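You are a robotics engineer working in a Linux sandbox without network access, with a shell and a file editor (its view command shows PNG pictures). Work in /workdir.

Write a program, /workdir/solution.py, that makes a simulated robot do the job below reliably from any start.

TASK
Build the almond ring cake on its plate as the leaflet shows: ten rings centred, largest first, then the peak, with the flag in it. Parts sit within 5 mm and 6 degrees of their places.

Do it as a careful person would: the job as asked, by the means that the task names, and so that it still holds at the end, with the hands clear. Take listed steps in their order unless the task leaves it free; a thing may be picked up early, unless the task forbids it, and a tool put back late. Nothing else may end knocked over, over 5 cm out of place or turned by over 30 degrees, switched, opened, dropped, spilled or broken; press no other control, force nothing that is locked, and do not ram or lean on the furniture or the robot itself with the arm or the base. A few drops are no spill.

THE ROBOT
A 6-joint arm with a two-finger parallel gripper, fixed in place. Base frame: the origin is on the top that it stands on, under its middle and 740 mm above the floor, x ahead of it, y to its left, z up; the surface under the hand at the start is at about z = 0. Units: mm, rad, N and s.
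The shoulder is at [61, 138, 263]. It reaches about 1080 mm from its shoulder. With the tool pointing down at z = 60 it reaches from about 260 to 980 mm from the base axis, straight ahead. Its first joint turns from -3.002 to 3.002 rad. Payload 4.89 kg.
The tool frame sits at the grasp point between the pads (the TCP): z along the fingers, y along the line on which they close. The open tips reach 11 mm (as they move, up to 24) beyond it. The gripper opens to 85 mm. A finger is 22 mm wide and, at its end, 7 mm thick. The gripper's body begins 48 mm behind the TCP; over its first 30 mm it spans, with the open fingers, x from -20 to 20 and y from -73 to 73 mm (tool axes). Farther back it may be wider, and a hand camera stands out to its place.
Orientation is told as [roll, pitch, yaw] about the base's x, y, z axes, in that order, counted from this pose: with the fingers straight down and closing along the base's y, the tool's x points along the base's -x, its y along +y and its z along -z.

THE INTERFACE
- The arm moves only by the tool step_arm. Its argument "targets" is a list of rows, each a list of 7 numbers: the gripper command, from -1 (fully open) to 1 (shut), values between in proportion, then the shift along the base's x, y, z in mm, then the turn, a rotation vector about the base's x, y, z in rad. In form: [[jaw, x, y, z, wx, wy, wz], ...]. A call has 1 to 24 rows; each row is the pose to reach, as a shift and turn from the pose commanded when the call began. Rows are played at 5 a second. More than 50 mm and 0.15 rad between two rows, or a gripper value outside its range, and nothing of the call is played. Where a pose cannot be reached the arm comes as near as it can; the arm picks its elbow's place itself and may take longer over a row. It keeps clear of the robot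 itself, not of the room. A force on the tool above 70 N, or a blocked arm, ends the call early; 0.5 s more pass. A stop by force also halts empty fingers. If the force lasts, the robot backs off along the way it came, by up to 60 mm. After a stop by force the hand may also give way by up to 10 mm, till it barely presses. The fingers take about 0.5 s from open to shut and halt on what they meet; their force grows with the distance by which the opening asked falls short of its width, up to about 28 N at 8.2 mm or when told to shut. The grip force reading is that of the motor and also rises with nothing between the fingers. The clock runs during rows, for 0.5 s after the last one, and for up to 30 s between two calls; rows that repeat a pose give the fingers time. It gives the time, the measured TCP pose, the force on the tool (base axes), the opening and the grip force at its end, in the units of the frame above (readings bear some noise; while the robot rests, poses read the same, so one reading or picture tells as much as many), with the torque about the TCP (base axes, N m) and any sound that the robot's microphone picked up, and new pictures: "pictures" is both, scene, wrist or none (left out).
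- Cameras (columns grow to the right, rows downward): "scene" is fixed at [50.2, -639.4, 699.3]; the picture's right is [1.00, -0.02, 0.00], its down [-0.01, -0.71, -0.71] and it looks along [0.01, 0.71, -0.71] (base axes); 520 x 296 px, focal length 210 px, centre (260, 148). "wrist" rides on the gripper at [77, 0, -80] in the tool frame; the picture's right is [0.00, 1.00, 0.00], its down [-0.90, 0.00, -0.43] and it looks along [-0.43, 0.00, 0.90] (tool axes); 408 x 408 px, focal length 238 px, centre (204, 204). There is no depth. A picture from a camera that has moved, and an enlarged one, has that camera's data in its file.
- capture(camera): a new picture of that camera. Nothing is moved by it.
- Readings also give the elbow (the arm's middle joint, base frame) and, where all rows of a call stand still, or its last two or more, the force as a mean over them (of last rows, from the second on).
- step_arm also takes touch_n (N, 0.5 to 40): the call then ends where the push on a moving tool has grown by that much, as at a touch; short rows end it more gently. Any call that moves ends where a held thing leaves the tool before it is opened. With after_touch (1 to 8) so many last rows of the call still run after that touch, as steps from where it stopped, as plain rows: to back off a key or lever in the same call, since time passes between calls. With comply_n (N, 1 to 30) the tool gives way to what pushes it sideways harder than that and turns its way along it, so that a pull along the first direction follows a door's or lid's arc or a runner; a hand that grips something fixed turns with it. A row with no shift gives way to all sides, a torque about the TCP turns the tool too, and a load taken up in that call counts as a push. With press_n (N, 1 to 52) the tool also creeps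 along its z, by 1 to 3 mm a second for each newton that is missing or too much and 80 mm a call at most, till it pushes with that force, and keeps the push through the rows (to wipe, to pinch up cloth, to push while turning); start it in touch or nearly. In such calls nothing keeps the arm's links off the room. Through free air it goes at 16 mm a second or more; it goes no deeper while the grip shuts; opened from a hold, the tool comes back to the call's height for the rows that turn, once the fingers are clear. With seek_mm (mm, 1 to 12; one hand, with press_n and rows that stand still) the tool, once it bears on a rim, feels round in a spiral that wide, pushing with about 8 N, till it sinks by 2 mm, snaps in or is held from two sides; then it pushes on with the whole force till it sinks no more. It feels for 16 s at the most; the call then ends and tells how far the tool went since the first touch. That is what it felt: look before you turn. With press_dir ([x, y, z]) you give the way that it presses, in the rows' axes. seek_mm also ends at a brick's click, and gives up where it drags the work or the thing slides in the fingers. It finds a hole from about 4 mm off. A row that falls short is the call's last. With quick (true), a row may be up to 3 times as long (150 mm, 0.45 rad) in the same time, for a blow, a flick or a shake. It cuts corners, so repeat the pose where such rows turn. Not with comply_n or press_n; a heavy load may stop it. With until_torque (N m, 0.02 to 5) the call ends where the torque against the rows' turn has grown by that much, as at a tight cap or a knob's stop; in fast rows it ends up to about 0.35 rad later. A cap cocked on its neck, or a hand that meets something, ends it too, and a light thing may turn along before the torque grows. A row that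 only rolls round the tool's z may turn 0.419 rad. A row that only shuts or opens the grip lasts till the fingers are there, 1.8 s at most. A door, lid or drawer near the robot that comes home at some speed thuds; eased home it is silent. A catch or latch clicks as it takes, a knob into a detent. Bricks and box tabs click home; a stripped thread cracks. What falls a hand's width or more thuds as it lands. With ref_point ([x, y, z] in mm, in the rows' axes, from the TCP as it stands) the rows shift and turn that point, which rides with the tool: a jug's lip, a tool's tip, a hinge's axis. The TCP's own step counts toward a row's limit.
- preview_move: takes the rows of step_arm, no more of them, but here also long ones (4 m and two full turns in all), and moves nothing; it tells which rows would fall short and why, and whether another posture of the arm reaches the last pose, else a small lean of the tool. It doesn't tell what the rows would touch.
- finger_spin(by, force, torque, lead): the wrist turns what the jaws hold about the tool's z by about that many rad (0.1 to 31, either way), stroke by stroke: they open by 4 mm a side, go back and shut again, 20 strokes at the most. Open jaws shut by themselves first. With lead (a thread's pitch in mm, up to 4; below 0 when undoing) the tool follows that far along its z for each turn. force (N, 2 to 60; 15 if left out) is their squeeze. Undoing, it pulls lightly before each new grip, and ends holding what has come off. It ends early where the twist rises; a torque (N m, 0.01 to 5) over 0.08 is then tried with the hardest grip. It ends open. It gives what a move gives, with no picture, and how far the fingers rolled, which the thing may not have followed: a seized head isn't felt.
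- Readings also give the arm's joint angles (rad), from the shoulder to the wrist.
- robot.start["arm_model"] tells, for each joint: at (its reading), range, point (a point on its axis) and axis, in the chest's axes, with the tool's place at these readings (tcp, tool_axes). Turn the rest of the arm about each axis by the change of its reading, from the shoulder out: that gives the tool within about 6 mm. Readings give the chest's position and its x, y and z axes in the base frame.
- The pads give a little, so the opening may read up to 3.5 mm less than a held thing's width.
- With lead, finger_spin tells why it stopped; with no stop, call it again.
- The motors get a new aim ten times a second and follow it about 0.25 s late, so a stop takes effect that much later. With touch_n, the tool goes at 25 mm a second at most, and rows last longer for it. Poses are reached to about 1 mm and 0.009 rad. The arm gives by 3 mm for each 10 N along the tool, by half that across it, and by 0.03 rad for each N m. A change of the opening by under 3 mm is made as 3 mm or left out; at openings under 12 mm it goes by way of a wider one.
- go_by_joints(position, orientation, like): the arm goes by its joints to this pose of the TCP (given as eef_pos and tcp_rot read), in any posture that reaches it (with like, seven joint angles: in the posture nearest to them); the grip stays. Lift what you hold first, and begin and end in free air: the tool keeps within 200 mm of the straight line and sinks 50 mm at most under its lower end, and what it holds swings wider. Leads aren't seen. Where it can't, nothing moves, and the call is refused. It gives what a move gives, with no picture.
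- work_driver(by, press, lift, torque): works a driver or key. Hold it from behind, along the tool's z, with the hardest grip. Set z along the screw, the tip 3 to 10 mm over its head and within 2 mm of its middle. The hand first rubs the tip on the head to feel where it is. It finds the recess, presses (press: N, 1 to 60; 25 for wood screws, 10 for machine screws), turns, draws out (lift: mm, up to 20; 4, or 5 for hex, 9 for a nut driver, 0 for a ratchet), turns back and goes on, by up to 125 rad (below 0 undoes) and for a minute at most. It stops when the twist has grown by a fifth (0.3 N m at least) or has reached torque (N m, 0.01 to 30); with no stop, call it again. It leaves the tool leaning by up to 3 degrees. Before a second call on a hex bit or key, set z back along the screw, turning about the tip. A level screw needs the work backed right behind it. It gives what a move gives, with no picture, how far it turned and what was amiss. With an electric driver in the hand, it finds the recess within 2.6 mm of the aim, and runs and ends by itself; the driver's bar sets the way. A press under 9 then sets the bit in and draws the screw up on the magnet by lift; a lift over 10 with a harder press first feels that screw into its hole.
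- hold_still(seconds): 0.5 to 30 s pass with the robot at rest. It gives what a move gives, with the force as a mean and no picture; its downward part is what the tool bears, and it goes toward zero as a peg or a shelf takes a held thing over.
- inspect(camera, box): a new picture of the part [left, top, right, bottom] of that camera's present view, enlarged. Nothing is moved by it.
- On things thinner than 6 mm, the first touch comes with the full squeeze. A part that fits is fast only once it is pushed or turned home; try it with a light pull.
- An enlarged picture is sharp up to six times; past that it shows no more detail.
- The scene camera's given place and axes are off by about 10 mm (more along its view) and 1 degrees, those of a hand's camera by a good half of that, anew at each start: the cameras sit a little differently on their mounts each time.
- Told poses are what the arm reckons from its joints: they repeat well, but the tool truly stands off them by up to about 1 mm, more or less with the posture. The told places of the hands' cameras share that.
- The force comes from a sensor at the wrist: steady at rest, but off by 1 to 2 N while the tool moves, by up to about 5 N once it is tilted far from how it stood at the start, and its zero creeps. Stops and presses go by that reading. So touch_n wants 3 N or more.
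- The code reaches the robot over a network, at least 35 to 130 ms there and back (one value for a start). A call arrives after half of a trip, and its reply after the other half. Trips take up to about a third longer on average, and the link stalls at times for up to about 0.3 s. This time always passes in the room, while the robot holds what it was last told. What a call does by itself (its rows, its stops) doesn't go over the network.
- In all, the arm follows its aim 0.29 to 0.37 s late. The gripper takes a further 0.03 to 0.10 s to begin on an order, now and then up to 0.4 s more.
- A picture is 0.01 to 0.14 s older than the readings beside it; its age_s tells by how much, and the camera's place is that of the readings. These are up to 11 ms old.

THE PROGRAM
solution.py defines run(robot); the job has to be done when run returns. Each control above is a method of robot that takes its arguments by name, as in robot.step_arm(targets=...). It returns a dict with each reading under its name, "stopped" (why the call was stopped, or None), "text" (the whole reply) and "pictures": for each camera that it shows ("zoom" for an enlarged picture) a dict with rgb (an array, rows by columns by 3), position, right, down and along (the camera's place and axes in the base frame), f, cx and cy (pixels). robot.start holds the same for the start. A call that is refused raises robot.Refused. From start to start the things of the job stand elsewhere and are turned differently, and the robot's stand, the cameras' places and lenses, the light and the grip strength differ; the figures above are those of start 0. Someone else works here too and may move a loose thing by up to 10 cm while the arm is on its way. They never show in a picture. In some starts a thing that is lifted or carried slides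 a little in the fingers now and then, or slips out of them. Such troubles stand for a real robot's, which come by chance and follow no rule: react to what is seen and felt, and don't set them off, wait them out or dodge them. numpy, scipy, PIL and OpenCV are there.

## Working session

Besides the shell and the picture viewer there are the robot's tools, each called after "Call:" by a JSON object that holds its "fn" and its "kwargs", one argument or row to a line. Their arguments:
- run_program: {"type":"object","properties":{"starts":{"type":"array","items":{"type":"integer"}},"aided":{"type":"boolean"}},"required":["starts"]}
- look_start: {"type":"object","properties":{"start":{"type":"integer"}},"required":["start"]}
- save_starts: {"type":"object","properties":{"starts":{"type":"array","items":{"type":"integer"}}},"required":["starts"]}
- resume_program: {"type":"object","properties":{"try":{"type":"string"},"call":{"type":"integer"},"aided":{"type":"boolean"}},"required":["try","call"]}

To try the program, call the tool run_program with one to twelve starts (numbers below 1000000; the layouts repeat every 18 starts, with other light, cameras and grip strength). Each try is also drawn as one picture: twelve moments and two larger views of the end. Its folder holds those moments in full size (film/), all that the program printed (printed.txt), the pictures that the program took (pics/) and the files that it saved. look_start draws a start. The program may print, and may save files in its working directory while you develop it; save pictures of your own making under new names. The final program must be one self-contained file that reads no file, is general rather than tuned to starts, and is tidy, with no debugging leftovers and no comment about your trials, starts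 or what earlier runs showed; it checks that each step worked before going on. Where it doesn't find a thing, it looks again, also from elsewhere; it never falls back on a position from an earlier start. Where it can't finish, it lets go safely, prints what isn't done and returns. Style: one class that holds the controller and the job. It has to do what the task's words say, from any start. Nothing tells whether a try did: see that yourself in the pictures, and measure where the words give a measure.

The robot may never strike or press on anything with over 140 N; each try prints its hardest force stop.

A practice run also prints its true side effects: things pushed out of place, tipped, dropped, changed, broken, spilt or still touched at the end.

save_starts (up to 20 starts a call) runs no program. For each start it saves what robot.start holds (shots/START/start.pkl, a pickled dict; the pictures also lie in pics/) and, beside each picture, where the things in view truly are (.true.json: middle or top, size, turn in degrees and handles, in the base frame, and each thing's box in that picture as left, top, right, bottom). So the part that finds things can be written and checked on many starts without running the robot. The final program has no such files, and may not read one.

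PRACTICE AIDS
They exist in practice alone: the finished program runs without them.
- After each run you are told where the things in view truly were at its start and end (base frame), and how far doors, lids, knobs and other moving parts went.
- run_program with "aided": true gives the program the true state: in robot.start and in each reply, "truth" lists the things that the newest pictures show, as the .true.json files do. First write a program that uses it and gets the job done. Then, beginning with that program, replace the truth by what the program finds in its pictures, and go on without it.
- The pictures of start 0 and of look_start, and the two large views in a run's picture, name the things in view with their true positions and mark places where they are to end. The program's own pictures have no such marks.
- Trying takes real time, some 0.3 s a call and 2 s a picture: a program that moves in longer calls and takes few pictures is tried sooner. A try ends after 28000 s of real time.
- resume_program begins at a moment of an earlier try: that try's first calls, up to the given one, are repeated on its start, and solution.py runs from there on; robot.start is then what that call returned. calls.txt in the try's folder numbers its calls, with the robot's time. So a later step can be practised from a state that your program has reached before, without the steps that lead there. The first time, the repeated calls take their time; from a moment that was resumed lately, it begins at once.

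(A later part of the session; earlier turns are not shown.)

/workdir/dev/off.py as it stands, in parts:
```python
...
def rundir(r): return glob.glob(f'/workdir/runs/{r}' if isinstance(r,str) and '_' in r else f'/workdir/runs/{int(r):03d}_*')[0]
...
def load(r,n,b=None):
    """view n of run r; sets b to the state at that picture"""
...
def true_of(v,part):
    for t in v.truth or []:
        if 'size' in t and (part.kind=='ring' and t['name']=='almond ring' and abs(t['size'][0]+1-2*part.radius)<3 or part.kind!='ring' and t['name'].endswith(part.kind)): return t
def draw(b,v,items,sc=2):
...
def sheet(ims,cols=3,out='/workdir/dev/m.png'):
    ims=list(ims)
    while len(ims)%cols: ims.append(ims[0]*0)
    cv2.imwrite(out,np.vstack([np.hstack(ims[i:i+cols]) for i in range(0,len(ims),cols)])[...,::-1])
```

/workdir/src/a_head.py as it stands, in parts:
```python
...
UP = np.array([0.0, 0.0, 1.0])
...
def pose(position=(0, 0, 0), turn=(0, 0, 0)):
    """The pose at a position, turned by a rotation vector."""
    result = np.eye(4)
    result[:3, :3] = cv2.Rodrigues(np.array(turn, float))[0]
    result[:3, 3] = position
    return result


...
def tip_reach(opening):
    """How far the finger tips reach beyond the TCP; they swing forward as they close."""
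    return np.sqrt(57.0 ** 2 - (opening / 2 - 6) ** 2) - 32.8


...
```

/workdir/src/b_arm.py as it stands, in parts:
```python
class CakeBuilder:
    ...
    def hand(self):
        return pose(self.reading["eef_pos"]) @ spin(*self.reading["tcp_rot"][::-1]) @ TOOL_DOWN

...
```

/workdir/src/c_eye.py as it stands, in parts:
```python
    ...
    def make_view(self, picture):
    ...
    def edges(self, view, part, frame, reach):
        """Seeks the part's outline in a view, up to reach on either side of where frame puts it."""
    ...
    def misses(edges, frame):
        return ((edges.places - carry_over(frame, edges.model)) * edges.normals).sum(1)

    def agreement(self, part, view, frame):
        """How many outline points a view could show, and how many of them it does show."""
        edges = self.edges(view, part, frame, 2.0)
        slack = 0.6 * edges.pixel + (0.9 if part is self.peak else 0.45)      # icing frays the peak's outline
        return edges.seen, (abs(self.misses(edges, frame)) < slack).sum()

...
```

```bash
cd /workdir; tail -c +29001 src/d_job.py; cat dev/log.py
```

```text
       self.pick(self.lying_on(part))
            if planted:
                self.plant_flag()
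                return
            self.lift()
        if (self.held is part and not self.cake_in_doubt and self.misses_with_hold < 4
                and self.can_seat(part, self.hold)):
            self.put_on_cake()
        else:
            self.put_aside()

    def build(self):
        for _ in range(120):
            try:
                if self.level < len(self.parts):
                    self.advance()
                    continue
                self.inspect_cake()
                if self.level == len(self.parts):
                    return
            except RuntimeError as trouble:
                print(f"Trying again: {trouble}.")
                self.rise(LIFT)
            if self.tries > 20:
                break
        raise LookupError("it will not stay in its place")

    def attempt(self, step):
        try:
            step()
        except Exception as trouble:
            print(f"Stopped: {trouble}.")
            return False
        return True

    def work(self):
        """Does the job, or as much of it as can be done, and leaves the hand empty and clear."""
        if self.attempt(self.survey):
            self.attempt(self.build)
        for release in (self.put_aside, self.let_go_by_feel):
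            if self.held is not None:
                self.attempt(release)
        self.attempt(self.clear_hand)
        if self.leaflet_home is not None and not self.attempt(self.put_leaflet_back):
            print("Not done: the leaflet is not back in its place.")
        self.attempt(self.clear_hand)
        if self.level < len(self.parts):
            print("Not done: " + ", ".join(part.name for part in self.parts[self.level:]) + ".")


def run(robot):
    CakeBuilder(robot).work()


# ---------------------------------------------------------------- development logging
import pickle, signal, time, traceback
np.set_printoptions(precision=1, suppress=True, linewidth=200)


class Logged(CakeBuilder):
    count = 0
    truth = None

    def say(self, *a):
        print(f"[{self.reading['clock']:.0f}s p{self.count} c{self.robot.calls}]", *a)

    def snap(self):
        o = self.robot.capture(camera="wrist")
        self.truth = o.get("truth")
        pic = o["pictures"]["wrist"]
        self.count += 1
        state = dict(pic=pic, reading={k: v for k, v in self.reading.items() if k not in ("pictures",)}, truth=self.truth,
                     gains=self.gains, least=self.least_swing, mount=self.mount, leaflet=self.leaflet, level=self.level, hold=self.hold, opening=self.opening,
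                     held=None if self.held is None else self.held.name, snags=self.snags,
                     poses=[p.pose for p in [self.plate] + self.parts])
        pickle.dump(state, open(f"v{self.count:03d}.pkl", "wb"))
        return self.make_view(pic)

    def true_of(self, part):
        for t in self.truth or []:
            if "size" not in t:
                continue
            if (part.kind == "ring" and t["name"] == "almond ring" and abs(t["size"][0] + 1 - 2 * part.radius) < 3
                    or part.kind != "ring" and t["name"].endswith(part.kind)):
                return t

    def vs(self, part, frame):
        if frame is None:
            return "none"
        mid = {"ring": (0, 0, 8), "peak": (0, 0, 12.5), "flag": (14.35, 0, 6.75), "plate": (0, 0, -15)}[part.kind]
        c = carry_over(frame, mid)
        t = self.true_of(part)
        s = f"{c} t{np.degrees(tilt_of(frame)):.1f}"
        if t:
            s += f" err{c - t['centre']} T{t['tilt']}"
        return s

    def fit(self, part, views, *a):
        self.last_fit = super().fit(part, views, *a)
        self.fits.append(self.last_fit)
        return self.last_fit

    fits = []

    def best(self, part):
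        f = max(self.fits, key=lambda f: f.share)
        return f"n{len(self.fits)} share {f.share:.2f}/{f.seen} {self.vs(part, f.pose)}"

    def survey(self):
        t = time.process_time()
        super().survey()
        self.say("survey", f"{time.process_time() - t:.0f}s", "mount", self.mount[:3, 3], cv2.Rodrigues(self.mount[:3, :3])[0].ravel() * 1000,
                 "plate", self.vs(self.plate, self.plate.pose), "leaflet", None if self.leaflet is None else carry_over(self.leaflet, [0, 100, 0]),
                 "missing", [p.name for p in self.parts if p.pose is None])

    def close_look(self, part, yaw):
        self.fits = []
        self.noted = False
        ok = super().close_look(part, yaw)
        if not self.noted:
            self.note(part)
        if not ok:
            self.say("  close look FAILED", part.name)
        return ok

    def note(self, part):
        self.noted = True
        self.say("look", part.name, self.best(part), "seat-off", part.pose[:3, 3] - self.seat(part) if self.on_plate(part.pose) else "")

    def check_neighbours(self, part, views):
        self.note(part)
        super().check_neighbours(part, views)
        if part is self.flag and self.on_plate(part.pose):
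            self.say("  peak", self.vs(self.peak, self.peak.pose), "off", self.peak.pose[:3, 3] - self.seat(self.peak),
                     "bead", local(righted(part.pose), self.peak.pose[:3, 3]) * -1)

    def choose_grip(self, part):
        g = super().choose_grip(part)
        self.say("  grip", part.name, f"cost {g.cost:.1f}", "angles", self.posture(g.hand[None]).angles[0] * 57.3, f"room {self.clearance([g.hand], g.opening, True)[0]:.0f}")
        return g

    def measure_hold(self):
        self.fits = []
        old = self.hold
        view = super().measure_hold()
        d = np.linalg.inv(old) @ self.hold
        if view is None:
            self.say("  hold edge-on", self.vs(self.held, self.held.pose))
            return view
        self.say("  hold", "same" if old is self.hold else f"SLID {self.hold[:3, 3] - old[:3, 3]} {np.degrees(tilt_of(d)):.0f}deg", self.best(self.held), "| was", self.vs(self.held, self.hand @ old).split(" t")[-1], "F", self.reading["gripper_force"])
        return view

    def has_slid(self, before, after):
        r = super().has_slid(before, after)
        self.say("  hover", "SLID" if r else "same", f"{self.kept[0]:.2f}/{self.kept[1]}", self.vs(self.held, self.hand @ self.hold))
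        return r

    def find_mouth(self, view):
        old = self.peak.pose[:2, 3].copy()
        r = super().find_mouth(view)
        self.say("  mouth", r, self.peak.pose[:2, 3] - old, f"headroom {headroom(self.hold):.1f}")
        return r

    def set_down(self, way, gap):
        c = self.robot.calls
        try:
            super().set_down(way, gap)
        finally:
            if self.robot.calls - c != 1 + (len(way) + 27) // 24:
                self.say("  set_down calls", self.robot.calls - c, self.reading["stopped"])

    def shift_leaflet(self, by):
        self.say("shift leaflet", f"{by:.0f}", self.leaf())
        r = super().shift_leaflet(by)
        self.say("shifted", self.leaf())
        return r

    KEEP = ("opening mount hand_in_camera gains leaflet leaflet_home least_swing level tries cake_in_doubt hold snags holder misses_with_hold first_places count").split()

    def advance(self):
        state = {k: getattr(self, k) for k in self.KEEP}
        state.update(poses=[p.pose for p in [self.plate] + self.parts], held=self.held and self.held.name, calls=self.robot.calls,
                     start={k: self.robot.start[k] for k in ('arm_model', 'chest position')})
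        pickle.dump(state, open(f"s{self.robot.calls:04d}.pkl", "wb"))
        super().advance()

    def restore(self, state):
        for k in self.KEEP:
            if k in state:
                setattr(self, k, state[k])
        for p, frame in zip([self.plate] + self.parts, state["poses"]):
            p.pose = frame
        self.held = next((p for p in self.parts if p.name == state["held"]), None)
        self.robot.calls = state["calls"]
        self.survey = lambda: None

    def attempt(self, step):
        def traced():
            try:
                step()
            except Exception:
                print("".join(traceback.format_exc().splitlines(True)[-9:]))
                raise
        return super().attempt(traced)

    def verdict(self):
        truth = self.robot.capture(camera="scene").get("truth")
        if not truth:
            return
        self.truth = truth
        plate = self.true_of(self.plate)
        out = []
        for p in self.parts:
            t = self.true_of(p)
            if t is None:
                out.append("?")
                continue
            c = np.array(t["centre"]) - np.array(plate["centre"])
            if p.kind == "flag":
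                c[:2] -= 14.35 * np.array([np.cos(np.radians(t["yaw"])), np.sin(np.radians(t["yaw"]))])
            out.append(f"{np.hypot(*c[:2]):.0f}/{c[2] - 15 - p.seat - {'ring': 8, 'peak': 12.5, 'flag': 6.75}[p.kind]:.0f}/{t['tilt']}")
        print("TRUE off/z/tilt", " ".join(out))

    def leaf(self):
        c = carry_over(self.leaflet, [0, 96.5, 133])
        s = f"{c} {np.degrees(np.arctan2(self.leaflet[1, 0], self.leaflet[0, 0])):.1f} limit {self.least_swing:.2f}"
        for t in self.robot.capture(camera="scene").get("truth") or []:
            if "leaflet" in t["name"]:
                s += f" true {t['centre']} {t['yaw']} {t['tilt']}"
        return s

    def inspect_cake(self):
        self.fits = []
        level = self.level
        super().inspect_cake()
        self.say("inspect", level, "->", self.level, " ".join(f"{f.share:.2f}/{f.seen}" for f in self.fits[len(self.fits) - level:]))
        self.say("   offs", " ".join(f"{np.linalg.norm((p.pose[:3, 3] - self.seat(p))[:2]):.1f}" for p in self.parts[:level]))

    def find_holder(self, views):
        super().find_holder(views)
        self.say("  holder", self.holder[:, :2].mean(0) - self.flag.pose[:2, 3] if len(self.holder) else None)

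    def lower(self, goal):
        r = super().lower(goal)
        self.say("  lower", f"left {r:.1f}", (self.hand - goal)[:3, 3], "F", self.reading["contact_force"], (self.reading["stopped"] or "")[:40])
        return r

    def squeeze(self, part, width):
        self.forces = []
        super().squeeze(part, width)
        self.say("  squeeze", f"w{width:.1f} asked {self.opening:.1f}", self.reading["opening"], self.forces[::2])

    forces = []

    def set_opening(self, *a):
        super().set_opening(*a)
        self.forces.append(self.reading["gripper_force"])

    def lose(self):
        self.say("  LOST", self.held.name, self.reading["eef_pos"], self.reading["stopped"], self.reading.get("sound"), self.reading["opening"])
        super().lose()


class Counting:
    def __init__(self, robot):
        self._r, self.calls = robot, 0

    def __getattr__(self, name):
        value = getattr(self._r, name)
        if name in ("step_arm", "capture", "inspect", "hold_still", "go_by_joints", "preview_move"):
            def call(**kw):
                self.calls += 1
                signal.setitimer(signal.ITIMER_VIRTUAL, 200)
                if self.calls > 1500:
                    raise SystemError("too many calls")
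                return value(**kw)
            return call
        return value


STATE = None


def run(robot):
    import contextlib
    with open("log.txt", "w", buffering=1) as log, contextlib.redirect_stdout(log):
        logged_run(robot)


def logged_run(robot):
    def stuck(*_):
        raise SystemError("stuck")
    try:
        signal.signal(signal.SIGVTALRM, stuck)
    except ValueError:
        print("no watchdog")
        signal.setitimer = lambda *a: None
    counting = Counting(robot)
    if STATE:
        import base64
        state = pickle.loads(base64.b64decode(STATE))
        counting.start = {**state["start"], **robot.start, "pictures": robot.capture(camera="wrist")["pictures"]}
    b = Logged(counting)
    if STATE:
        b.restore(state)
    try:
        b.work()
    except Exception:
        traceback.print_exc(file=__import__("sys").stdout)
    b.say("END level", b.level, f"cpu {time.process_time():.0f}")
    b.verdict()
    signal.setitimer(signal.ITIMER_VIRTUAL, 0)
```

```bash
cd /workdir; for s in 36 53; do echo == $s; tail -n 28 runs/035_start$s/log.txt | cut -c1-200; done
```

```text
== 36
[150s p23 c69]   hold SLID [ 0.4 -0.3  1.3] 4deg n19 share 0.69/64 [ 559.8 -226.    46.6] t4.4 err[-0.2 -0.   1.6] T3 | was 0.1 err[ 0.5 -0.6  2.8] T3 F 5.3
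[154s p24 c71]   hover same 0.87/626 [649.6 -72.9  59.8] t0.2 err[-0.4  0.1  1.8] T5
[180s p29 c83] look 140 mm ring n86 share 0.91/98 [945.1 147.6  15.6] t0.9 err[296.1 220.6 -22.4] T0 seat-off 
[180s p29 c83]   close look FAILED 140 mm ring
[192s p33 c91] look 140 mm ring n32 share 0.65/362 [945.6 154.1  -0.9] t8.1 err[296.6 227.1 -38.9] T0 seat-off 
[192s p33 c91]   close look FAILED 140 mm ring
[249s p42 c111] look 140 mm ring n36 share 0.50/297 [947.1 151.1   8.7] t5.6 err[298.1 224.1 -29.3] T0 seat-off 
[249s p42 c111]   close look FAILED 140 mm ring
[308s p51 c132] look 140 mm ring n30 share 0.50/307 [946.5 148.1  10.2] t11.5 err[297.5 221.1 -27.8] T0 seat-off 
[308s p51 c132]   close look FAILED 140 mm ring
[366s p60 c152] look 140 mm ring n34 share 0.57/339 [947.3 154.5   2.6] t6.4 err[298.3 227.5 -35.4] T0 seat-off 
[366s p60 c152]   close look FAILED 140 mm ring
  File "solution.py", line 1655, in advance
    super().advance()
    ~~~~~~~~~~~~~~~^^
  File "solution.py", line 1461, in advance
    self.locate(part)
    ~~~~~~~~~~~^^^^^^
  File "solution.py", line 1146, in locate
    raise LookupError(f"the {part.name} is not to be found")
LookupError: the 140 mm ring is not to be found

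Stopped: the 140 mm ring is not to be found.
[370s p60 c154] shift leaflet -21 [431.6 243.6 133. ] 37.5 limit -3.14
[409s p64 c172] shifted [415.3 231.2 133. ] 37.5 limit -0.49 true [416.0, 233.0, 133.0] 37.0 0
Not done: 140 mm ring, 130 mm ring, 120 mm ring, 110 mm ring, 100 mm ring, 90 mm ring, 80 mm ring, 70 mm ring, 60 mm ring, 50 mm ring, peak, flag.
[411s p64 c173] END level 0 cpu 69
TRUE off/z/tilt 1/0/0 369/-38/0 447/-54/0 231/-70/0 194/-86/0 420/-102/0 275/-118/0 279/-134/0 321/-150/0 171/-166/0 351/-182/0 215/-217/90
== 53
[382s p61 c189]   hold SLID [-5.  -0.4 10. ] 4deg n19 share 0.62/120 [732.9   1.6  36.8] t3.4 err[  4.9  -1.4 -10.2] T1 | was 0.5 err[ 0.7  0.2 -0.3] T1 F 3.1
[386s p62 c191]   hover same 0.79/601 [571.5   2.3 124.6] t0.2 err[  3.5  -1.7 -10.4] T3
[402s p65 c199] look 100 mm ring n76 share 0.59/268 [561.5  -3.9  97.3] t9.9 err[-4.5 -7.9 -4.7] T0 seat-off [ 0. -0.  0.]
[402s p65 c199]   close look FAILED 100 mm ring
[425s p70 c209] look 100 mm ring n74 share 0.56/297 [783.1 169.   14.8] t10.0 err[217.1 165.  -87.2] T0 seat-off [-10.7  -6.7  -0.2]
[425s p70 c209]   close look FAILED 100 mm ring
[478s p80 c230] look 100 mm ring n66 share 0.55/231 [558.9  -4.   94.7] t11.0 err[-7.1 -8.  -7.3] T0 seat-off [-10.7  -6.8  -0.9]
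[478s p80 c230]   close look FAILED 100 mm ring
[536s p90 c252] look 100 mm ring n75 share 0.60/262 [561.6  -4.4  96.3] t11.3 err[-4.4 -8.4 -5.7] T0 seat-off [-10.5  -6.9  -1.4]
[536s p90 c252]   close look FAILED 100 mm ring
[593s p100 c274] look 100 mm ring n78 share 0.57/257 [811.3 316.7  15.8] t5.5 err[245.3 312.7 -86.2] T0 seat-off [-10.6  -6.6  -0.5]
[593s p100 c274]   close look FAILED 100 mm ring
  File "solution.py", line 1655, in advance
    super().advance()
    ~~~~~~~~~~~~~~~^^
  File "solution.py", line 1461, in advance
    self.locate(part)
    ~~~~~~~~~~~^^^^^^
  File "solution.py", line 1146, in locate
    raise LookupError(f"the {part.name} is not to be found")
LookupError: the 100 mm ring is not to be found

Stopped: the 100 mm ring is not to be found.
[599s p100 c276] shift leaflet -62 [433.4 246.6 133. ] 42.5 limit -3.14 true [426.0, 244.0, 133.0] 42.0 0
[639s p104 c294] shifted [386.9 204.4 133. ] 42.5 limit -0.33 true [380.0, 201.0, 133.0] 43.0 0
Not done: 100 mm ring, 90 mm ring, 80 mm ring, 70 mm ring, 60 mm ring, 50 mm ring, peak, flag.
[641s p104 c295] END level 4 cpu 65
TRUE off/z/tilt 1/0/0 1/0/0 1/0/0 1/0/0 6/0/0 393/-102/0 265/-118/0 222/-134/0 187/-150/0 165/-166/0 303/-182/0 167/-217/94
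```

```bash
cd /workdir; cat > dev/t1.py <<'E'
exec(open('/workdir/dev/off.py').read())
ims=[]
b=None
for n in (25,26,27,28,29):
    b,v=load('035_start36',n,b); p=b.parts[0]
    t=true_of(v,p); T=pose(np.array(t['centre'])-(0,0,8)) if t else p.pose
    print(n,t and t['centre'],p.pose[:3,3],b.agreement(p,v,p.pose),b.agreement(p,v,T))
    ims.append(draw(b,v,[(p,p.pose)],1.5))
b=None
for n in (63,):
    b,v=load('035_start53',n,b); p=b.parts[4]
    ims.append(draw(b,v,[(p,p.pose)],1.5))
sheet(ims,3)
E
python3 dev/t1.py; head -20 runs/035_start36/log.txt | cut -c1-200
```

```text
25 [649.0, -73.0, 38.0] [649.2 -73.1  30.2] (np.int64(192), np.int64(73)) (np.int64(192), np.int64(65))
26 [649.0, -73.0, 38.0] [649.2 -73.1  30.2] (np.int64(192), np.int64(77)) (np.int64(192), np.int64(82))
27 [649.0, -73.0, 38.0] [649.2 -73.1  30.2] (np.int64(192), np.int64(83)) (np.int64(192), np.int64(86))
28 [649.0, -73.0, 38.0] [945.  147.5   7.6] (np.int64(137), np.int64(50)) (np.int64(0), np.int64(0))
29 [649.0, -73.0, 38.0] [945.  147.5   7.6] (np.int64(136), np.int64(44)) (np.int64(0), np.int64(0))
[51s p12 c27] shift leaflet 21 [415.3 230.6 133. ] 37.5 limit -0.49 true [419.0, 236.0, 133.0] 37.0 0
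[96s p16 c46] shifted [431.6 243.6 133. ] 37.5 limit -3.14 true [433.0, 245.0, 133.0] 37.0 0
[109s p19 c52] survey 17s mount [ 3.5 -1.4  2.9] [-7.5 -2.4 -7.4] plate [649.2 -73.1  15.2] t0.0 err[-0.8 -0.1  0.2] T0 leaflet [429.5 246.4   0. ] missing []
[128s p21 c56] look 140 mm ring n1 share 0.91/384 [ 407.3 -377.    15.6] t0.0 err[-0.7  0.  -0.4] T0 seat-off 
[128s p21 c56]   grip 140 mm ring cost 0.0 angles [-55.6  -0.    0.   -4.4] room 47
[134s p22 c59]   lower left 0.0 [-0.2  0.1  0.3] F [0.0, -0.1, 0.3] 
[145s p22 c66]   squeeze w18.2 asked 15.2 16.5 [0.0, 7.7, 0.0, 5.0]
[150s p23 c69]   hold SLID [ 0.4 -0.3  1.3] 4deg n19 share 0.69/64 [ 559.8 -226.    46.6] t4.4 err[-0.2 -0.   1.6] T3 | was 0.1 err[ 0.5 -0.6  2.8] T3 F 5.3
[154s p24 c71]   hover same 0.87/626 [649.6 -72.9  59.8] t0.2 err[-0.4  0.1  1.8] T5
[180s p29 c83] look 140 mm ring n86 share 0.91/98 [945.1 147.6  15.6] t0.9 err[296.1 220.6 -22.4] T0 seat-off 
[180s p29 c83]   close look FAILED 140 mm ring
[192s p33 c91] look 140 mm ring n32 share 0.65/362 [945.6 154.1  -0.9] t8.1 err[296.6 227.1 -38.9] T0 seat-off 
[192s p33 c91]   close look FAILED 140 mm ring
[249s p42 c111] look 140 mm ring n36 share 0.50/297 [947.1 151.1   8.7] t5.6 err[298.1 224.1 -29.3] T0 seat-off 
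[249s p42 c111]   close look FAILED 140 mm ring
[308s p51 c132] look 140 mm ring n30 share 0.50/307 [946.5 148.1  10.2] t11.5 err[297.5 221.1 -27.8] T0 seat-off 
[308s p51 c132]   close look FAILED 140 mm ring
[366s p60 c152] look 140 mm ring n34 share 0.57/339 [947.3 154.5   2.6] t6.4 err[298.3 227.5 -35.4] T0 seat-off 
[366s p60 c152]   close look FAILED 140 mm ring
  File "solution.py", line 1655, in advance
```

View /workdir/dev/m.png

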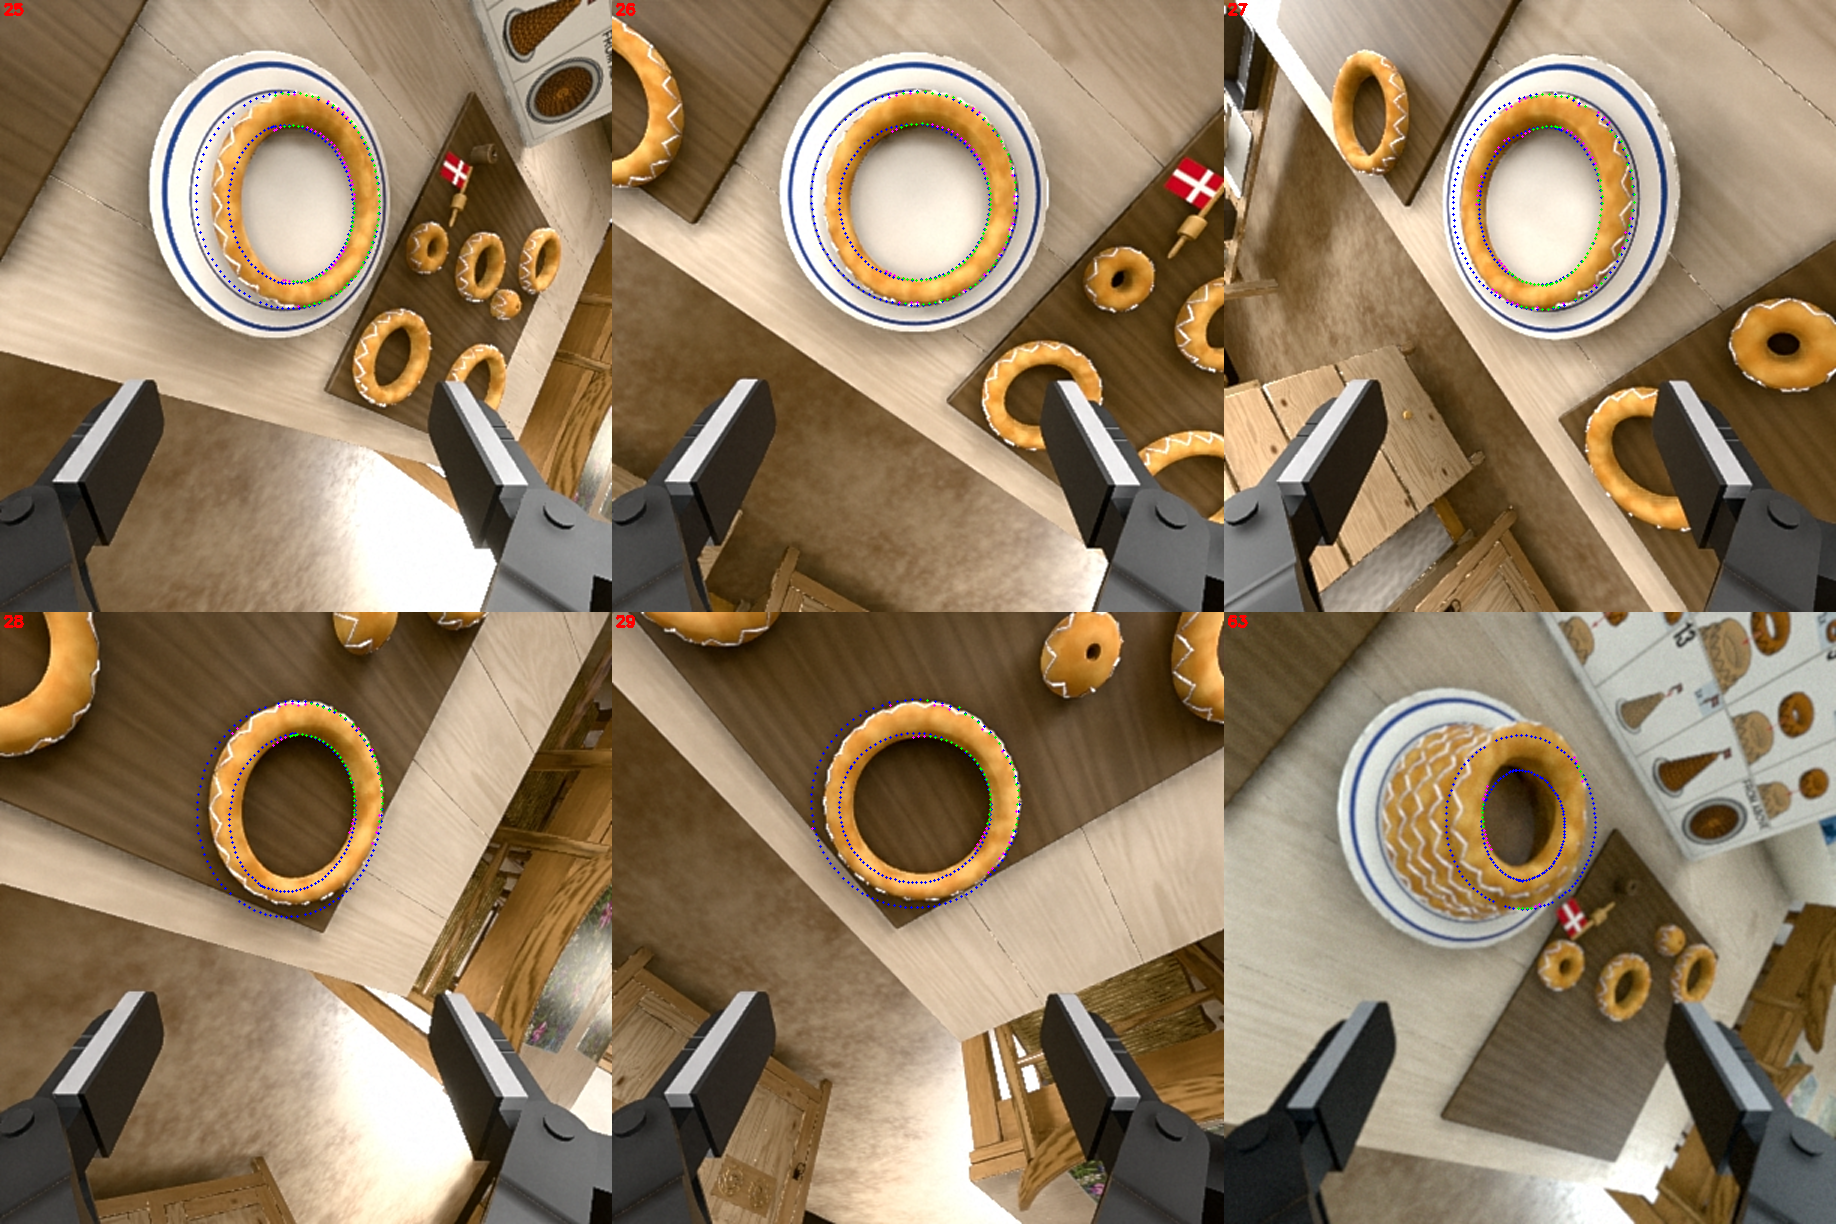

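```bash
cd /workdir; grep -h squeeze runs/035_start*/log.txt | cut -d']' -f2- | head -150 | awk '{$1="";print}' | sort | cut -c1-110
```

```text
 w13.0 asked 7.0 12.7 [22.9]
 w13.0 asked 7.0 12.7 [23.6]
 w13.0 asked 7.0 12.8 [19.2]
 w13.0 asked 7.0 12.8 [19.4]
 w13.0 asked 7.0 12.9 [15.6]
 w13.0 asked 7.0 12.9 [15.6]
 w13.0 asked 7.0 12.9 [18.6]
 w13.0 asked 7.0 12.9 [21.4]
 w13.0 asked 7.0 12.9 [24.2]
 w18.2 asked 15.2 16.5 [0.0, 7.7, 0.0, 5.0]
 w18.2 asked 15.2 16.8 [0.0, 3.3, 4.4, 6.6]
 w18.2 asked 16.3 18.9 [3.9, 3.5, 6.5]
 w18.2 asked 16.9 18.2 [9.3, 1.0, 4.8]
 w18.2 asked 17.1 18.4 [4.0, 7.1, 5.5]
 w18.2 asked 17.2 18.4 [4.5]
 w18.2 asked 17.2 18.5 [5.6]
 w18.2 asked 17.2 18.5 [5.9]
 w18.2 asked 17.2 18.7 [4.6]
 w18.2 asked 17.2 18.7 [4.8]
 w18.2 asked 17.2 18.9 [6.0]
 w18.3 asked 14.9 17.1 [1.4, 1.6, 4.0, 4.1, 6.1]
 w18.3 asked 16.7 18.7 [2.9, 4.6]
 w18.3 asked 16.8 18.3 [3.4, 5.5]
 w18.3 asked 16.9 18.1 [3.8, 6.6]
 w18.3 asked 16.9 18.5 [9.0, 0.8, 5.8]
 w18.3 asked 17.0 18.4 [4.2, 4.7]
 w18.3 asked 17.3 18.4 [4.7]
 w18.3 asked 17.3 18.5 [6.8]
 w18.4 asked 16.1 18.0 [2.2, 4.0, 4.4, 5.7]
 w18.4 asked 16.3 18.0 [2.6, 3.4, 6.7]
 w18.4 asked 16.5 17.6 [0.9, 6.7]
 w18.4 asked 16.6 18.9 [3.2, 4.2, 5.0]
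 w18.4 asked 16.9 18.4 [2.9, 4.9]
 w18.4 asked 17.1 18.7 [4.0, 5.3]
 w18.4 asked 17.4 18.5 [4.9]
 w18.4 asked 17.4 18.5 [5.7]
 w18.6 asked 16.0 17.2 [0.1, 4.4, 8.9, 1.5, 4.6]
 w18.6 asked 16.2 17.6 [2.6, 3.9, 3.6, 4.6]
 w18.6 asked 16.4 18.0 [1.5, 4.0, 5.5]
 w18.6 asked 16.5 18.3 [2.4, 3.6, 5.7]
 w18.6 asked 16.5 18.4 [3.4, 2.5, 5.0]
 w18.6 asked 16.7 18.4 [4.2, 4.1, 4.2, 6.5]
 w18.6 asked 16.8 18.4 [3.5, 7.1, 3.4, 7.1, 3.6, 7.4]
 w18.6 asked 16.9 18.7 [4.3, 3.6, 5.2]
 w18.6 asked 17.6 18.5 [4.7]
 w18.6 asked 17.6 18.7 [4.9]
 w18.9 asked 15.2 15.8 [3.9, 0.0, 4.1, 29.2, 0.1, 0.0, 0.1, 0.1, 0.9, 2.9]
 w18.9 asked 16.3 18.4 [0.3, 3.5, 5.2]
 w18.9 asked 16.4 18.4 [1.2, 4.3, 4.3, 5.2]
 w18.9 asked 16.9 18.4 [3.0, 3.4, 5.9]
 w18.9 asked 17.0 18.7 [3.3, 3.6, 5.3]
 w18.9 asked 17.5 19.2 [3.7, 4.5]
 w18.9 asked 17.9 18.7 [4.6]
 w19.3 asked 16.9 18.4 [1.1, 3.1, 7.2, 4.2, 7.9, 4.1, 5.6]
 w19.3 asked 17.0 19.2 [2.0, 4.4, 4.4, 4.6]
 w19.3 asked 17.2 18.7 [2.3, 3.7, 6.4]
 w19.3 asked 17.3 19.3 [2.2, 4.3, 4.9]
 w19.3 asked 17.4 18.7 [1.6, 5.2]
 w19.3 asked 17.5 19.1 [1.9, 4.9]
 w19.8 asked 10.5 10.8 [1.6, 4.4, 3.9, 0.0, 0.1, 0.1, 0.0, 0.1, 0.1, 0.0]
 w19.8 asked 17.6 19.7 [2.7, 4.3, 4.0, 6.6]
 w19.8 asked 17.6 20.1 [2.5, 4.4, 4.3, 5.8]
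 w19.8 asked 17.7 19.1 [3.2, 2.7, 5.4]
 w19.8 asked 17.7 20.1 [2.4, 3.6, 6.2]
 w19.8 asked 17.8 19.6 [2.5, 4.1, 4.7]
 w19.8 asked 17.9 19.7 [3.9, 3.3, 6.6]
 w19.8 asked 18.0 19.6 [3.0, 4.3, 6.5]
 w38.0 asked 33.1 34.0 [0.1, 3.0, 5.5]
 w38.0 asked 34.1 36.4 [3.0, 4.0, 4.8]
 w38.0 asked 34.3 36.7 [4.0, 3.4, 5.1]
 w38.0 asked 34.9 36.8 [4.0, 5.1]
 w38.0 asked 35.4 36.7 [5.1]
 w50.0 asked 42.5 43.9 [1.2, 3.2, 0.1, 3.3, 3.3, 5.7]
 w50.0 asked 44.0 45.1 [1.9, 0.0, 3.2, 5.0]
 w50.0 asked 44.5 46.4 [1.6, 1.6, 3.7, 5.1]
 w50.0 asked 46.0 48.1 [2.4, 4.0, 6.1]
 w50.0 asked 46.4 48.3 [3.5, 4.4, 5.0]
 w60.0 asked 55.8 57.1 [3.0, 2.9, 4.5]
 w60.0 asked 56.5 58.9 [3.9, 4.4, 5.4]
 w60.0 asked 56.9 58.9 [3.8, 4.9]
 w60.0 asked 57.4 59.1 [4.8]
 w60.0 asked 57.4 59.2 [4.5]
 w70.0 asked 64.6 67.1 [2.6, 2.4, 3.5, 4.3, 4.5]
 w70.0 asked 65.4 67.1 [1.6, 2.6, 4.6]
 w70.0 asked 66.1 67.5 [2.7, 4.2, 5.7]
 w70.0 asked 66.6 68.0 [2.7, 4.9]
 w70.0 asked 67.4 69.2 [5.2]
```

```bash
cd /workdir; grep -n "" runs/035_start37/log.txt | sed -n 18,48p | cut -c1-190; ls runs/035_start37 | grep -v pkl; grep -n "def squeeze" -A22 src_v4/d_job.py
```

```text
18:[184s p32 c87]   grip 130 mm ring cost 0.4 angles [-1.1  0.1  0.1 76.1] room 32
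19:[192s p33 c90]   lower left 0.0 [ 0.1 -0.7  0.1] F [-0.1, -0.1, 0.5] 
20:[193s p33 c91]   squeeze w18.3 asked 17.3 18.5 [6.8]
21:[197s p34 c94]   hold SLID [0.4 0.4 4.3] 1deg n19 share 0.88/74 [773.7  53.1  43.5] t1.2 err[-0.3  1.1 -0.5] T3 | was 0.0 err[-0.3  0.9  3.3] T3 F 5.8
22:[201s p35 c96]   hover SLID 0.57/765 [624.3 -32.4  76.2] t0.2 err[-0.7  0.6  4.2] T5
23:Trying again: the 130 mm ring has slid in the fingers.
24:[206s p36 c99]   hold SLID [-0.9  0.3  7.8] 1deg n19 share 0.70/99 [710.7 117.1 100.8] t1.2 err[ 0.7  1.1 -4.2] T5 | was 0.2 err[0.2 0.2 3.3] T5 F 5.8
25:[209s p37 c101]   hover same 0.94/747 [624.  -32.8  76.9] t0.3 err[ 1.   0.2 -4.1] T4
26:[224s p40 c109] look 130 mm ring n1 share 0.95/437 [623.  -33.1  54.2] t0.2 err[-1.   0.9  0.2] T0 seat-off [-1.3 -0.  -0.1]
27:[236s p42 c114] look 120 mm ring n1 share 0.89/384 [ 286.4 -229.1   15.7] t0.1 err[ 0.4  0.9 -0.3] T0 seat-off 
28:[236s p42 c114]   grip 120 mm ring cost 0.0 angles [-60.4   0.1   0.1   0.4] room 43
29:[242s p43 c117]   lower left 0.0 [-0.2  0.  -0.1] F [0.5, 0.0, 1.2] 
30:[243s p43 c118]   squeeze w18.4 asked 17.4 18.5 [4.9]
31:[248s p44 c121]   hold SLID [1.5 0.2 6.8] 2deg n19 share 0.78/85 [ 505.3 -150.9   41.8] t1.5 err[-0.7  0.1 -1.2] T4 | was 0.4 err[ 0.8 -0.4  5.4] T4 F 4.8
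32:[252s p45 c123]   hover same 0.83/749 [623.6 -32.8  91.4] t0.1 err[-0.4  0.2 -1.6] T3
33:[269s p48 c131] look 120 mm ring n1 share 0.90/412 [623.6 -31.8  69.9] t0.3 err[-0.4  0.2 -0.1] T0 seat-off [-0.8  1.2 -0.4]
34:[279s p50 c136] look 110 mm ring n1 share 0.90/384 [ 593.  -238.8   15.8] t0.2 err[-0.   0.2 -0.2] T0 seat-off 
35:[279s p50 c136]   grip 110 mm ring cost 0.0 angles [-42.1   0.1   0.1  -2.9] room 47
36:[285s p51 c139]   lower left 0.0 [ 0.1  0.2 -0.1] F [0.1, 0.2, 0.9] 
37:[299s p51 c148]   squeeze w18.6 asked 16.0 17.2 [0.1, 4.4, 8.9, 1.5, 4.6]
38:[301s p52 c150]   hold SLID [-4.5  0.1  4.1] 3deg n19 share 0.83/115 [ 595.3 -242.5   43.4] t2.6 err[ 1.3 -2.5 -4.6] T0 | was 0.4 err[-1.4  1.1 -0.2] T0 F 4.7
39:[305s p53 c152]   hover same 0.93/661 [624.9 -32.8 107.9] t0.2 err[ 1.9 -0.8 -5.1] T3
40:[321s p56 c160] look 110 mm ring n56 share 0.67/335 [620.5 -32.3  83.2] t3.9 err[-0.5 -0.3 -2.8] T0 seat-off [-4.   0.1 -2.4]
41:[321s p56 c160]   grip 110 mm ring cost 0.3 angles [-20.8  -0.1  -1.6 -24.2] room 48
42:[331s p57 c163]   lower left 0.0 [-0.4 -0.2 -0.1] F [0.7, 0.2, 1.3] 
43:[340s p57 c170]   squeeze w18.6 asked 16.2 17.6 [2.6, 3.9, 3.6, 4.6]
44:[346s p58 c173]   hold SLID [-5.9  0.   3.9] 3deg n19 share 0.75/114 [ 594.7 -244.8   32.3] t2.6 err[ 0.7 -4.8 -4.7] T1 | was 0.2 err[-1.1  1.  -1. ] T1 F 4.7
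45:[358s p60 c179] look 110 mm ring n31 share 0.74/384 [ 590.5 -233.9   12.4] t5.3 err[-0.5  0.1 -3.6] T0 seat-off 
46:[378s p64 c188] inspect 3 -> 3 0.95/398 0.56/140 0.67/383
47:[378s p64 c188]    offs 1.3 1.4 1.6
48:[386s p66 c192] look 110 mm ring n34 share 0.74/384 [ 590.5 -234.    12.5] t5.2 err[-0.5  0.  -3.5] T0 seat-off 
calls.txt
film
film.png
log.txt
pics
printed.txt
solution.py
319:    def squeeze(self, part, width):
320-        """Closes the fingers: firmly on the wooden flag, gently on a baked part."""
321-        short = 6.0 if part is self.flag else 2.3 if width < 25 else 3.4
322-        for attempt in range(4):
323-            self.set_opening(width - short)
324-            force = self.reading["gripper_force"]
325-            if part is self.flag or GENTLE[0] <= force <= GENTLE[1] or attempt == 3:
326-                return
327-            short += np.clip((np.mean(GENTLE) - force) / 2.6, -2.0, 1.5)
328-            self.set_opening(self.reading["opening"] + 4)
329-
330-    def lower(self, goal):
331-        """Goes down to a pose, the last of the way slowly; tells how far above it a touch stops the tool."""
332-        near = pose(min(8.0, (self.hand - goal)[2, 3]) * UP) @ goal
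333-        touched = self.play(self.line(self.hand, near, 5.0) + self.line(near, goal, 3.0), TOUCH)
334-        return (self.hand - goal)[2, 3] if touched else 0.0
335-
336-    # ------------------------------------------------------------------ setting a part down
337-
338-    def measure_hold(self):
339-        """Notes how the held part sits in the fingers; gives the view, or None if it tells nothing."""
340-        part, view = self.held, self.snap()
341-        part.pose = start = view.hand @ self.hold
```

```bash
cd /workdir; grep -n "29.2" runs/035_start*/log.txt | cut -c1-200; grep -n "10.5 10.8" runs/035_start*/log.txt | cut -c1-200; sed -n 136,150p runs/035_start37/calls.txt | cut -c1-260; sed -n 48,75p runs/035_start37/log.txt | cut -c1-170
```

```text
runs/035_start33/log.txt:46:[419s p68 c204]   hold same n19 share 0.81/89 [668.8 129.2  48.2] t0.3 err[-0.2  0.2  0.2] T0 | was 0.4 err[ 0.7  0.1 -0.6] T0 F 4.6
runs/035_start53/log.txt:35:[377s p60 c186]   squeeze w18.9 asked 15.2 15.8 [3.9, 0.0, 4.1, 29.2, 0.1, 0.0, 0.1, 0.1, 0.9, 2.9]
runs/035_start7/log.txt:64:[528s p81 c275]   squeeze w19.8 asked 10.5 10.8 [1.6, 4.4, 3.9, 0.0, 0.1, 0.1, 0.0, 0.1, 0.1, 0.0]
136 278.6 s capture
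137 281.4 s step_arm
138 281.4 s capture
139 284.6 s step_arm
140 286.8 s step_arm
141 288.1 s step_arm
142 290.0 s step_arm
143 291.3 s step_arm
144 292.8 s step_arm
145 294.1 s step_arm
146 296.0 s step_arm
147 297.1 s step_arm
148 299.0 s step_arm
149 300.9 s step_arm
150 301.0 s capture
[386s p66 c192] look 110 mm ring n34 share 0.74/384 [ 590.5 -234.    12.5] t5.2 err[-0.5  0.  -3.5] T0 seat-off 
[386s p66 c192]   grip 110 mm ring cost 0.0 angles [-39.6   1.8  -4.9  -5.5] room 48
Trying again: the 110 mm ring has moved.
[399s p69 c199] look 110 mm ring n32 share 0.73/384 [ 590.4 -234.    13.3] t5.6 err[-0.6  0.  -2.7] T0 seat-off 
[399s p69 c199]   grip 110 mm ring cost 0.0 angles [-39.4   2.   -5.2  -5.7] room 48
Trying again: the 110 mm ring has moved.
[411s p72 c206] look 110 mm ring n30 share 0.74/384 [ 590.5 -234.    13. ] t5.5 err[-0.5  0.  -3. ] T0 seat-off 
[411s p72 c206]   grip 110 mm ring cost 0.0 angles [-39.4   1.9  -5.1  -5.7] room 48
Trying again: the 110 mm ring has moved.
[424s p75 c213] look 110 mm ring n29 share 0.72/384 [ 590.5 -233.9   12.9] t5.4 err[-0.5  0.1 -3.1] T0 seat-off 
[424s p75 c213]   grip 110 mm ring cost 0.0 angles [-39.5   1.9  -5.   -5.6] room 48
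Trying again: the 110 mm ring has moved.
[436s p78 c220] look 110 mm ring n30 share 0.73/384 [ 590.5 -233.9   12.6] t5.5 err[-0.5  0.1 -3.4] T0 seat-off 
[436s p78 c220]   grip 110 mm ring cost 0.0 angles [-39.4   2.   -5.1  -5.7] room 48
Trying again: the 110 mm ring has moved.
[449s p81 c227] look 110 mm ring n30 share 0.73/384 [ 590.5 -234.    13. ] t5.5 err[-0.5 -0.  -3. ] T0 seat-off 
[449s p81 c227]   grip 110 mm ring cost 0.0 angles [-39.4   1.8  -5.2  -5.7] room 48
Trying again: the 110 mm ring has moved.
[462s p84 c234] look 110 mm ring n30 share 0.74/384 [ 590.3 -233.9   12.7] t5.4 err[-0.7  0.1 -3.3] T0 seat-off 
[462s p84 c234]   grip 110 mm ring cost 0.0 angles [-39.5   1.9  -5.   -5.6] room 48
Trying again: the 110 mm ring has moved.
[474s p87 c241] look 110 mm ring n30 share 0.74/384 [ 590.5 -234.    13.1] t5.4 err[-0.5  0.  -2.9] T0 seat-off 
[474s p87 c241]   grip 110 mm ring cost 0.0 angles [-39.3   1.9  -5.3  -5.7] room 48
Trying again: the 110 mm ring has moved.
[487s p90 c248] look 110 mm ring n28 share 0.73/384 [ 590.5 -234.    13.2] t5.7 err[-0.5 -0.  -2.8] T0 seat-off 
[487s p90 c248]   grip 110 mm ring cost 0.0 angles [-39.4   1.9  -5.2  -5.7] room 48
Trying again: the 110 mm ring has moved.
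[499s p93 c255] look 110 mm ring n30 share 0.72/384 [ 590.4 -233.8   13.1] t5.6 err[-0.6  0.2 -2.9] T0 seat-off 
```

```bash
cd /workdir; cat > solution.py <<'E'
import numpy as np
def run(robot):
    def op(o, rows=2):
        return robot.step_arm(targets=[[1-2*o/85,0,0,0,0,0,0]]*rows)
    def f(r): return f"{r['opening']:.1f}/{r['gripper_force']:.1f}"
    t=robot.start['clock']
    print(f(robot.start))
    for asked in [19.5,19.0,18.6,18.4,18.2,18.0,17.8,17.6,17.4,17.2,17.2,17.2,17.2,17.2,17.2,17.0,16.8,16.6]:
        r0=op(23)
        r=op(asked); r2=robot.hold_still(seconds=0.5); r3=robot.hold_still(seconds=1.5)
        print(asked, f(r0), f"dt {r['clock']-r0['clock']:.1f}", f(r), f(r2), f(r3))
        if r3['gripper_force']>6.5: break
    print(r['text'])
E
sed -n 57,67p runs/035_start36/calls.txt
```

```text
57 131.2 s step_arm
58 131.3 s capture
59 134.4 s step_arm
60 136.2 s step_arm
61 137.5 s step_arm
62 139.6 s step_arm
63 140.9 s step_arm
64 142.8 s step_arm
65 144.1 s step_arm
66 145.4 s step_arm
67 147.3 s step_arm
```

Call:
{"fn": "resume_program", "kwargs": {
  "try": "035_start36",
  "call": 59
}}

```text
start 36: the program ran to its end; ended at 240 s after 72 calls; force stops 0; side effects: tower ring0 is still touched; picture: runs/036_start36/film.png
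truly, at the start (base frame, mm): footed cake plate middle [650.0, -73.0, 15.0], turned 145.0 degrees; almond ring middle [408.0, -377.0, 16.0], turned -41.0 degrees; almond ring middle [942.0, 152.0, 16.0], turned 44.0 degrees; almond ring middle [240.0, -252.0, 16.0], turned 47.0 degrees; almond ring middle [555.0, -284.0, 16.0], turned -117.0 degrees; almond ring middle [822.0, 17.0, 16.0], turned 44.0 degrees; almond ring middle [811.0, 315.0, 16.0], turned 44.0 degrees; almond ring middle [774.0, 172.0, 16.0], turned 44.0 degrees; almond ring middle [398.0, -192.0, 16.0], turned -77.0 degrees; almond ring middle [329.0, -86.0, 16.0], turned -51.0 degrees; almond ring middle [725.0, 81.0, 16.0], turned 44.0 degrees; almond peak middle [841.0, 221.0, 21.0], turned -151.0 degrees; cake flag middle [677.0, 128.0, 12.0], turned -127.0 degrees; ring cake leaflet middle [414.0, 235.0, 133.0], turned 37.0 degrees; blue t-shirt middle [588.0, 622.0, 37.0], its own corners (two of the hem, then the upper outer ends) [[630.0, 643.0, 5.0], [595.0, 601.0, 5.0], [532.0, 539.0, 5.0], [584.0, 691.0, 5.0]], the middle of its top edge [566.0, 602.0, 61.0], 19% lying open; washing basin middle [590.0, 612.0, 43.0], turned 45.0 degrees
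truly, at the end (base frame, mm): almond ring middle [408.0, -377.0, 16.0], turned -41.0 degrees; almond ring middle [942.0, 152.0, 16.0], turned 44.0 degrees; almond ring middle [240.0, -252.0, 16.0], turned 47.0 degrees; almond ring middle [555.0, -284.0, 16.0], turned -117.0 degrees; almond ring middle [398.0, -192.0, 16.0], turned -77.0 degrees; almond ring middle [329.0, -86.0, 16.0], turned -51.0 degrees; left cooling board middle [414.0, -237.0, 4.0], turned 45.0 degrees
32.5/0.1
19.5 23.2/0.0 dt 1.1 19.1/0.0 19.1/0.0 19.1/0.0
19.0 23.2/0.2 dt 1.3 19.1/0.0 19.1/0.0 19.1/0.0
18.6 23.2/0.0 dt 1.3 18.3/0.8 18.3/0.6 18.3/0.1
18.4 23.5/0.1 dt 1.1 18.3/0.4 18.3/0.0 18.3/0.0
18.2 23.5/0.1 dt 1.4 18.3/0.2 18.3/0.1 18.3/0.1
18.0 23.5/0.0 dt 1.3 18.3/0.0 18.3/0.0 18.3/0.0
17.8 23.5/0.1 dt 1.3 18.0/2.7 18.0/2.3 18.0/2.4
17.6 23.2/0.2 dt 1.3 18.3/0.8 18.3/1.2 18.3/1.0
17.4 23.2/0.1 dt 1.2 18.0/3.3 18.0/2.7 18.0/2.6
17.2 22.9/0.1 dt 1.7 18.0/3.4 18.0/3.2 18.0/3.6
17.2 22.9/0.1 dt 1.3 18.0/4.2 18.0/4.0 18.0/3.9
17.2 22.9/0.1 dt 1.3 18.0/4.6 18.0/4.4 18.0/4.4
17.2 22.9/0.0 dt 1.3 18.0/4.0 18.0/3.8 18.0/4.5
17.2 22.9/0.0 dt 1.3 18.0/4.8 18.0/4.0 18.0/3.9
17.2 22.9/0.0 dt 1.3 17.7/3.8 17.7/3.5 17.7/4.0
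17.0 23.5/0.0 dt 1.3 17.7/4.2 17.7/3.8 17.7/3.4
16.8 23.5/0.1 dt 1.3 17.7/4.9 17.7/4.0 17.7/4.0
16.6 23.5/0.0 dt 1.3 17.7/5.3 17.7/3.9 17.7/4.1
clock: 236.2
eef_pos: [460.5, -347.0, 34.3]
tcp_rot: [-0.005, 0.003, -1.049]
contact_force: [0.0, -0.1, -0.5]
mean force: [-0.29, -0.34, -0.3]
moment: [0.01, -0.04, -0.01]
opening: 17.7
gripper_force: 5.3
joint angles: [-0.967, 0.565, 0.0, 2.082, 2.644, 1.576, 0.082]
elbow: [195.1, -184.1, 621.9]
joints allow a turn about the tool's z of: [2.967, -3.142]
chest position: [0.1, 0.1, 263.1]
chest axes: [[1.0, 0.0, 0.0], [0.0, 1.0, 0.0], [0.0, 0.0, 1.0]]
```

```bash
cd /workdir; cat > dev/exp.py <<'E'
import numpy as np, pickle
def run(robot):
    log=[]
    def op(o, rows=2):
        return robot.step_arm(targets=[[1-2*x/85,0,0,0,0,0,0] for x in (o if isinstance(o,list) else [o]*rows)])
    def f(r): return f"{r['opening']:.1f}/{r['gripper_force']:.1f}"
    def pic(tag,r):
        p=robot.capture(camera='wrist')['pictures']['wrist']
        log.append((tag,{k:v for k,v in r.items() if k!='pictures'},p))
    pic('start',robot.start)
    EXP
    pickle.dump(log,open('exp.pkl','wb'))
E
cat > dev/mkexp.sh <<'E'
#!/bin/bash
python3 - "$1" <<'P'
import sys,textwrap
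s=open('/workdir/dev/exp.py').read()
open('/workdir/solution.py','w').write(s.replace('    EXP\n',textwrap.indent(sys.argv[1],'    ')+'\n'))
P
E
chmod +x dev/mkexp.sh
dev/mkexp.sh "for k in range(8):
    r=op(17.2); pic('shut 17.2',r)
    r=op(32.2); pic('open',r)"
cat > dev/squash.py <<'E'
exec(open('/workdir/dev/off.py').read())
run,base,n,idx=sys.argv[1],sys.argv[2],int(sys.argv[3]),int(sys.argv[4])
b,v=load(base,n); part=b.parts[idx]
T0=part.pose.copy()
out=[]
for tag,r,p in pickle.load(open(rundir(int(run))+'/exp.pkl','rb')):
    b.reading=r; v=b.make_view(p)
    piv=v.hand@pose((tip_reach(v.opening)-5)*UP)
    best=[]
    b.held=part
    for sq in np.arange(-0.01,0.16,0.005):
        S=piv@np.diag([1,1-sq,1,1])@np.linalg.inv(piv)
        T=S@T0
        for span in (4,2.5):
            e=b.edges(v,part,T,span)
            if len(e.model)<10: break
            m=b.misses(e,T); N=e.normals[:,:2]; w=1/(1+m**2)
            d=np.linalg.solve(N.T@(N*w[:,None])+np.eye(2)*0.5,N.T@(m*w)); T=pose((*d,0))@T
        e=b.edges(v,part,T,2.5); m=b.misses(e,T)
        best.append(((1/(1+(m/0.5)**2)).sum(),sq,len(m)))
    s=max(best)
    print(f"{tag:22s} t{r['clock']:.1f} {r['opening']:.1f}/{r['gripper_force']:.1f} squash {s[1]*100:.1f}% ({s[0]:.0f}/{s[2]})")
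E
```

```text
(no output)
```

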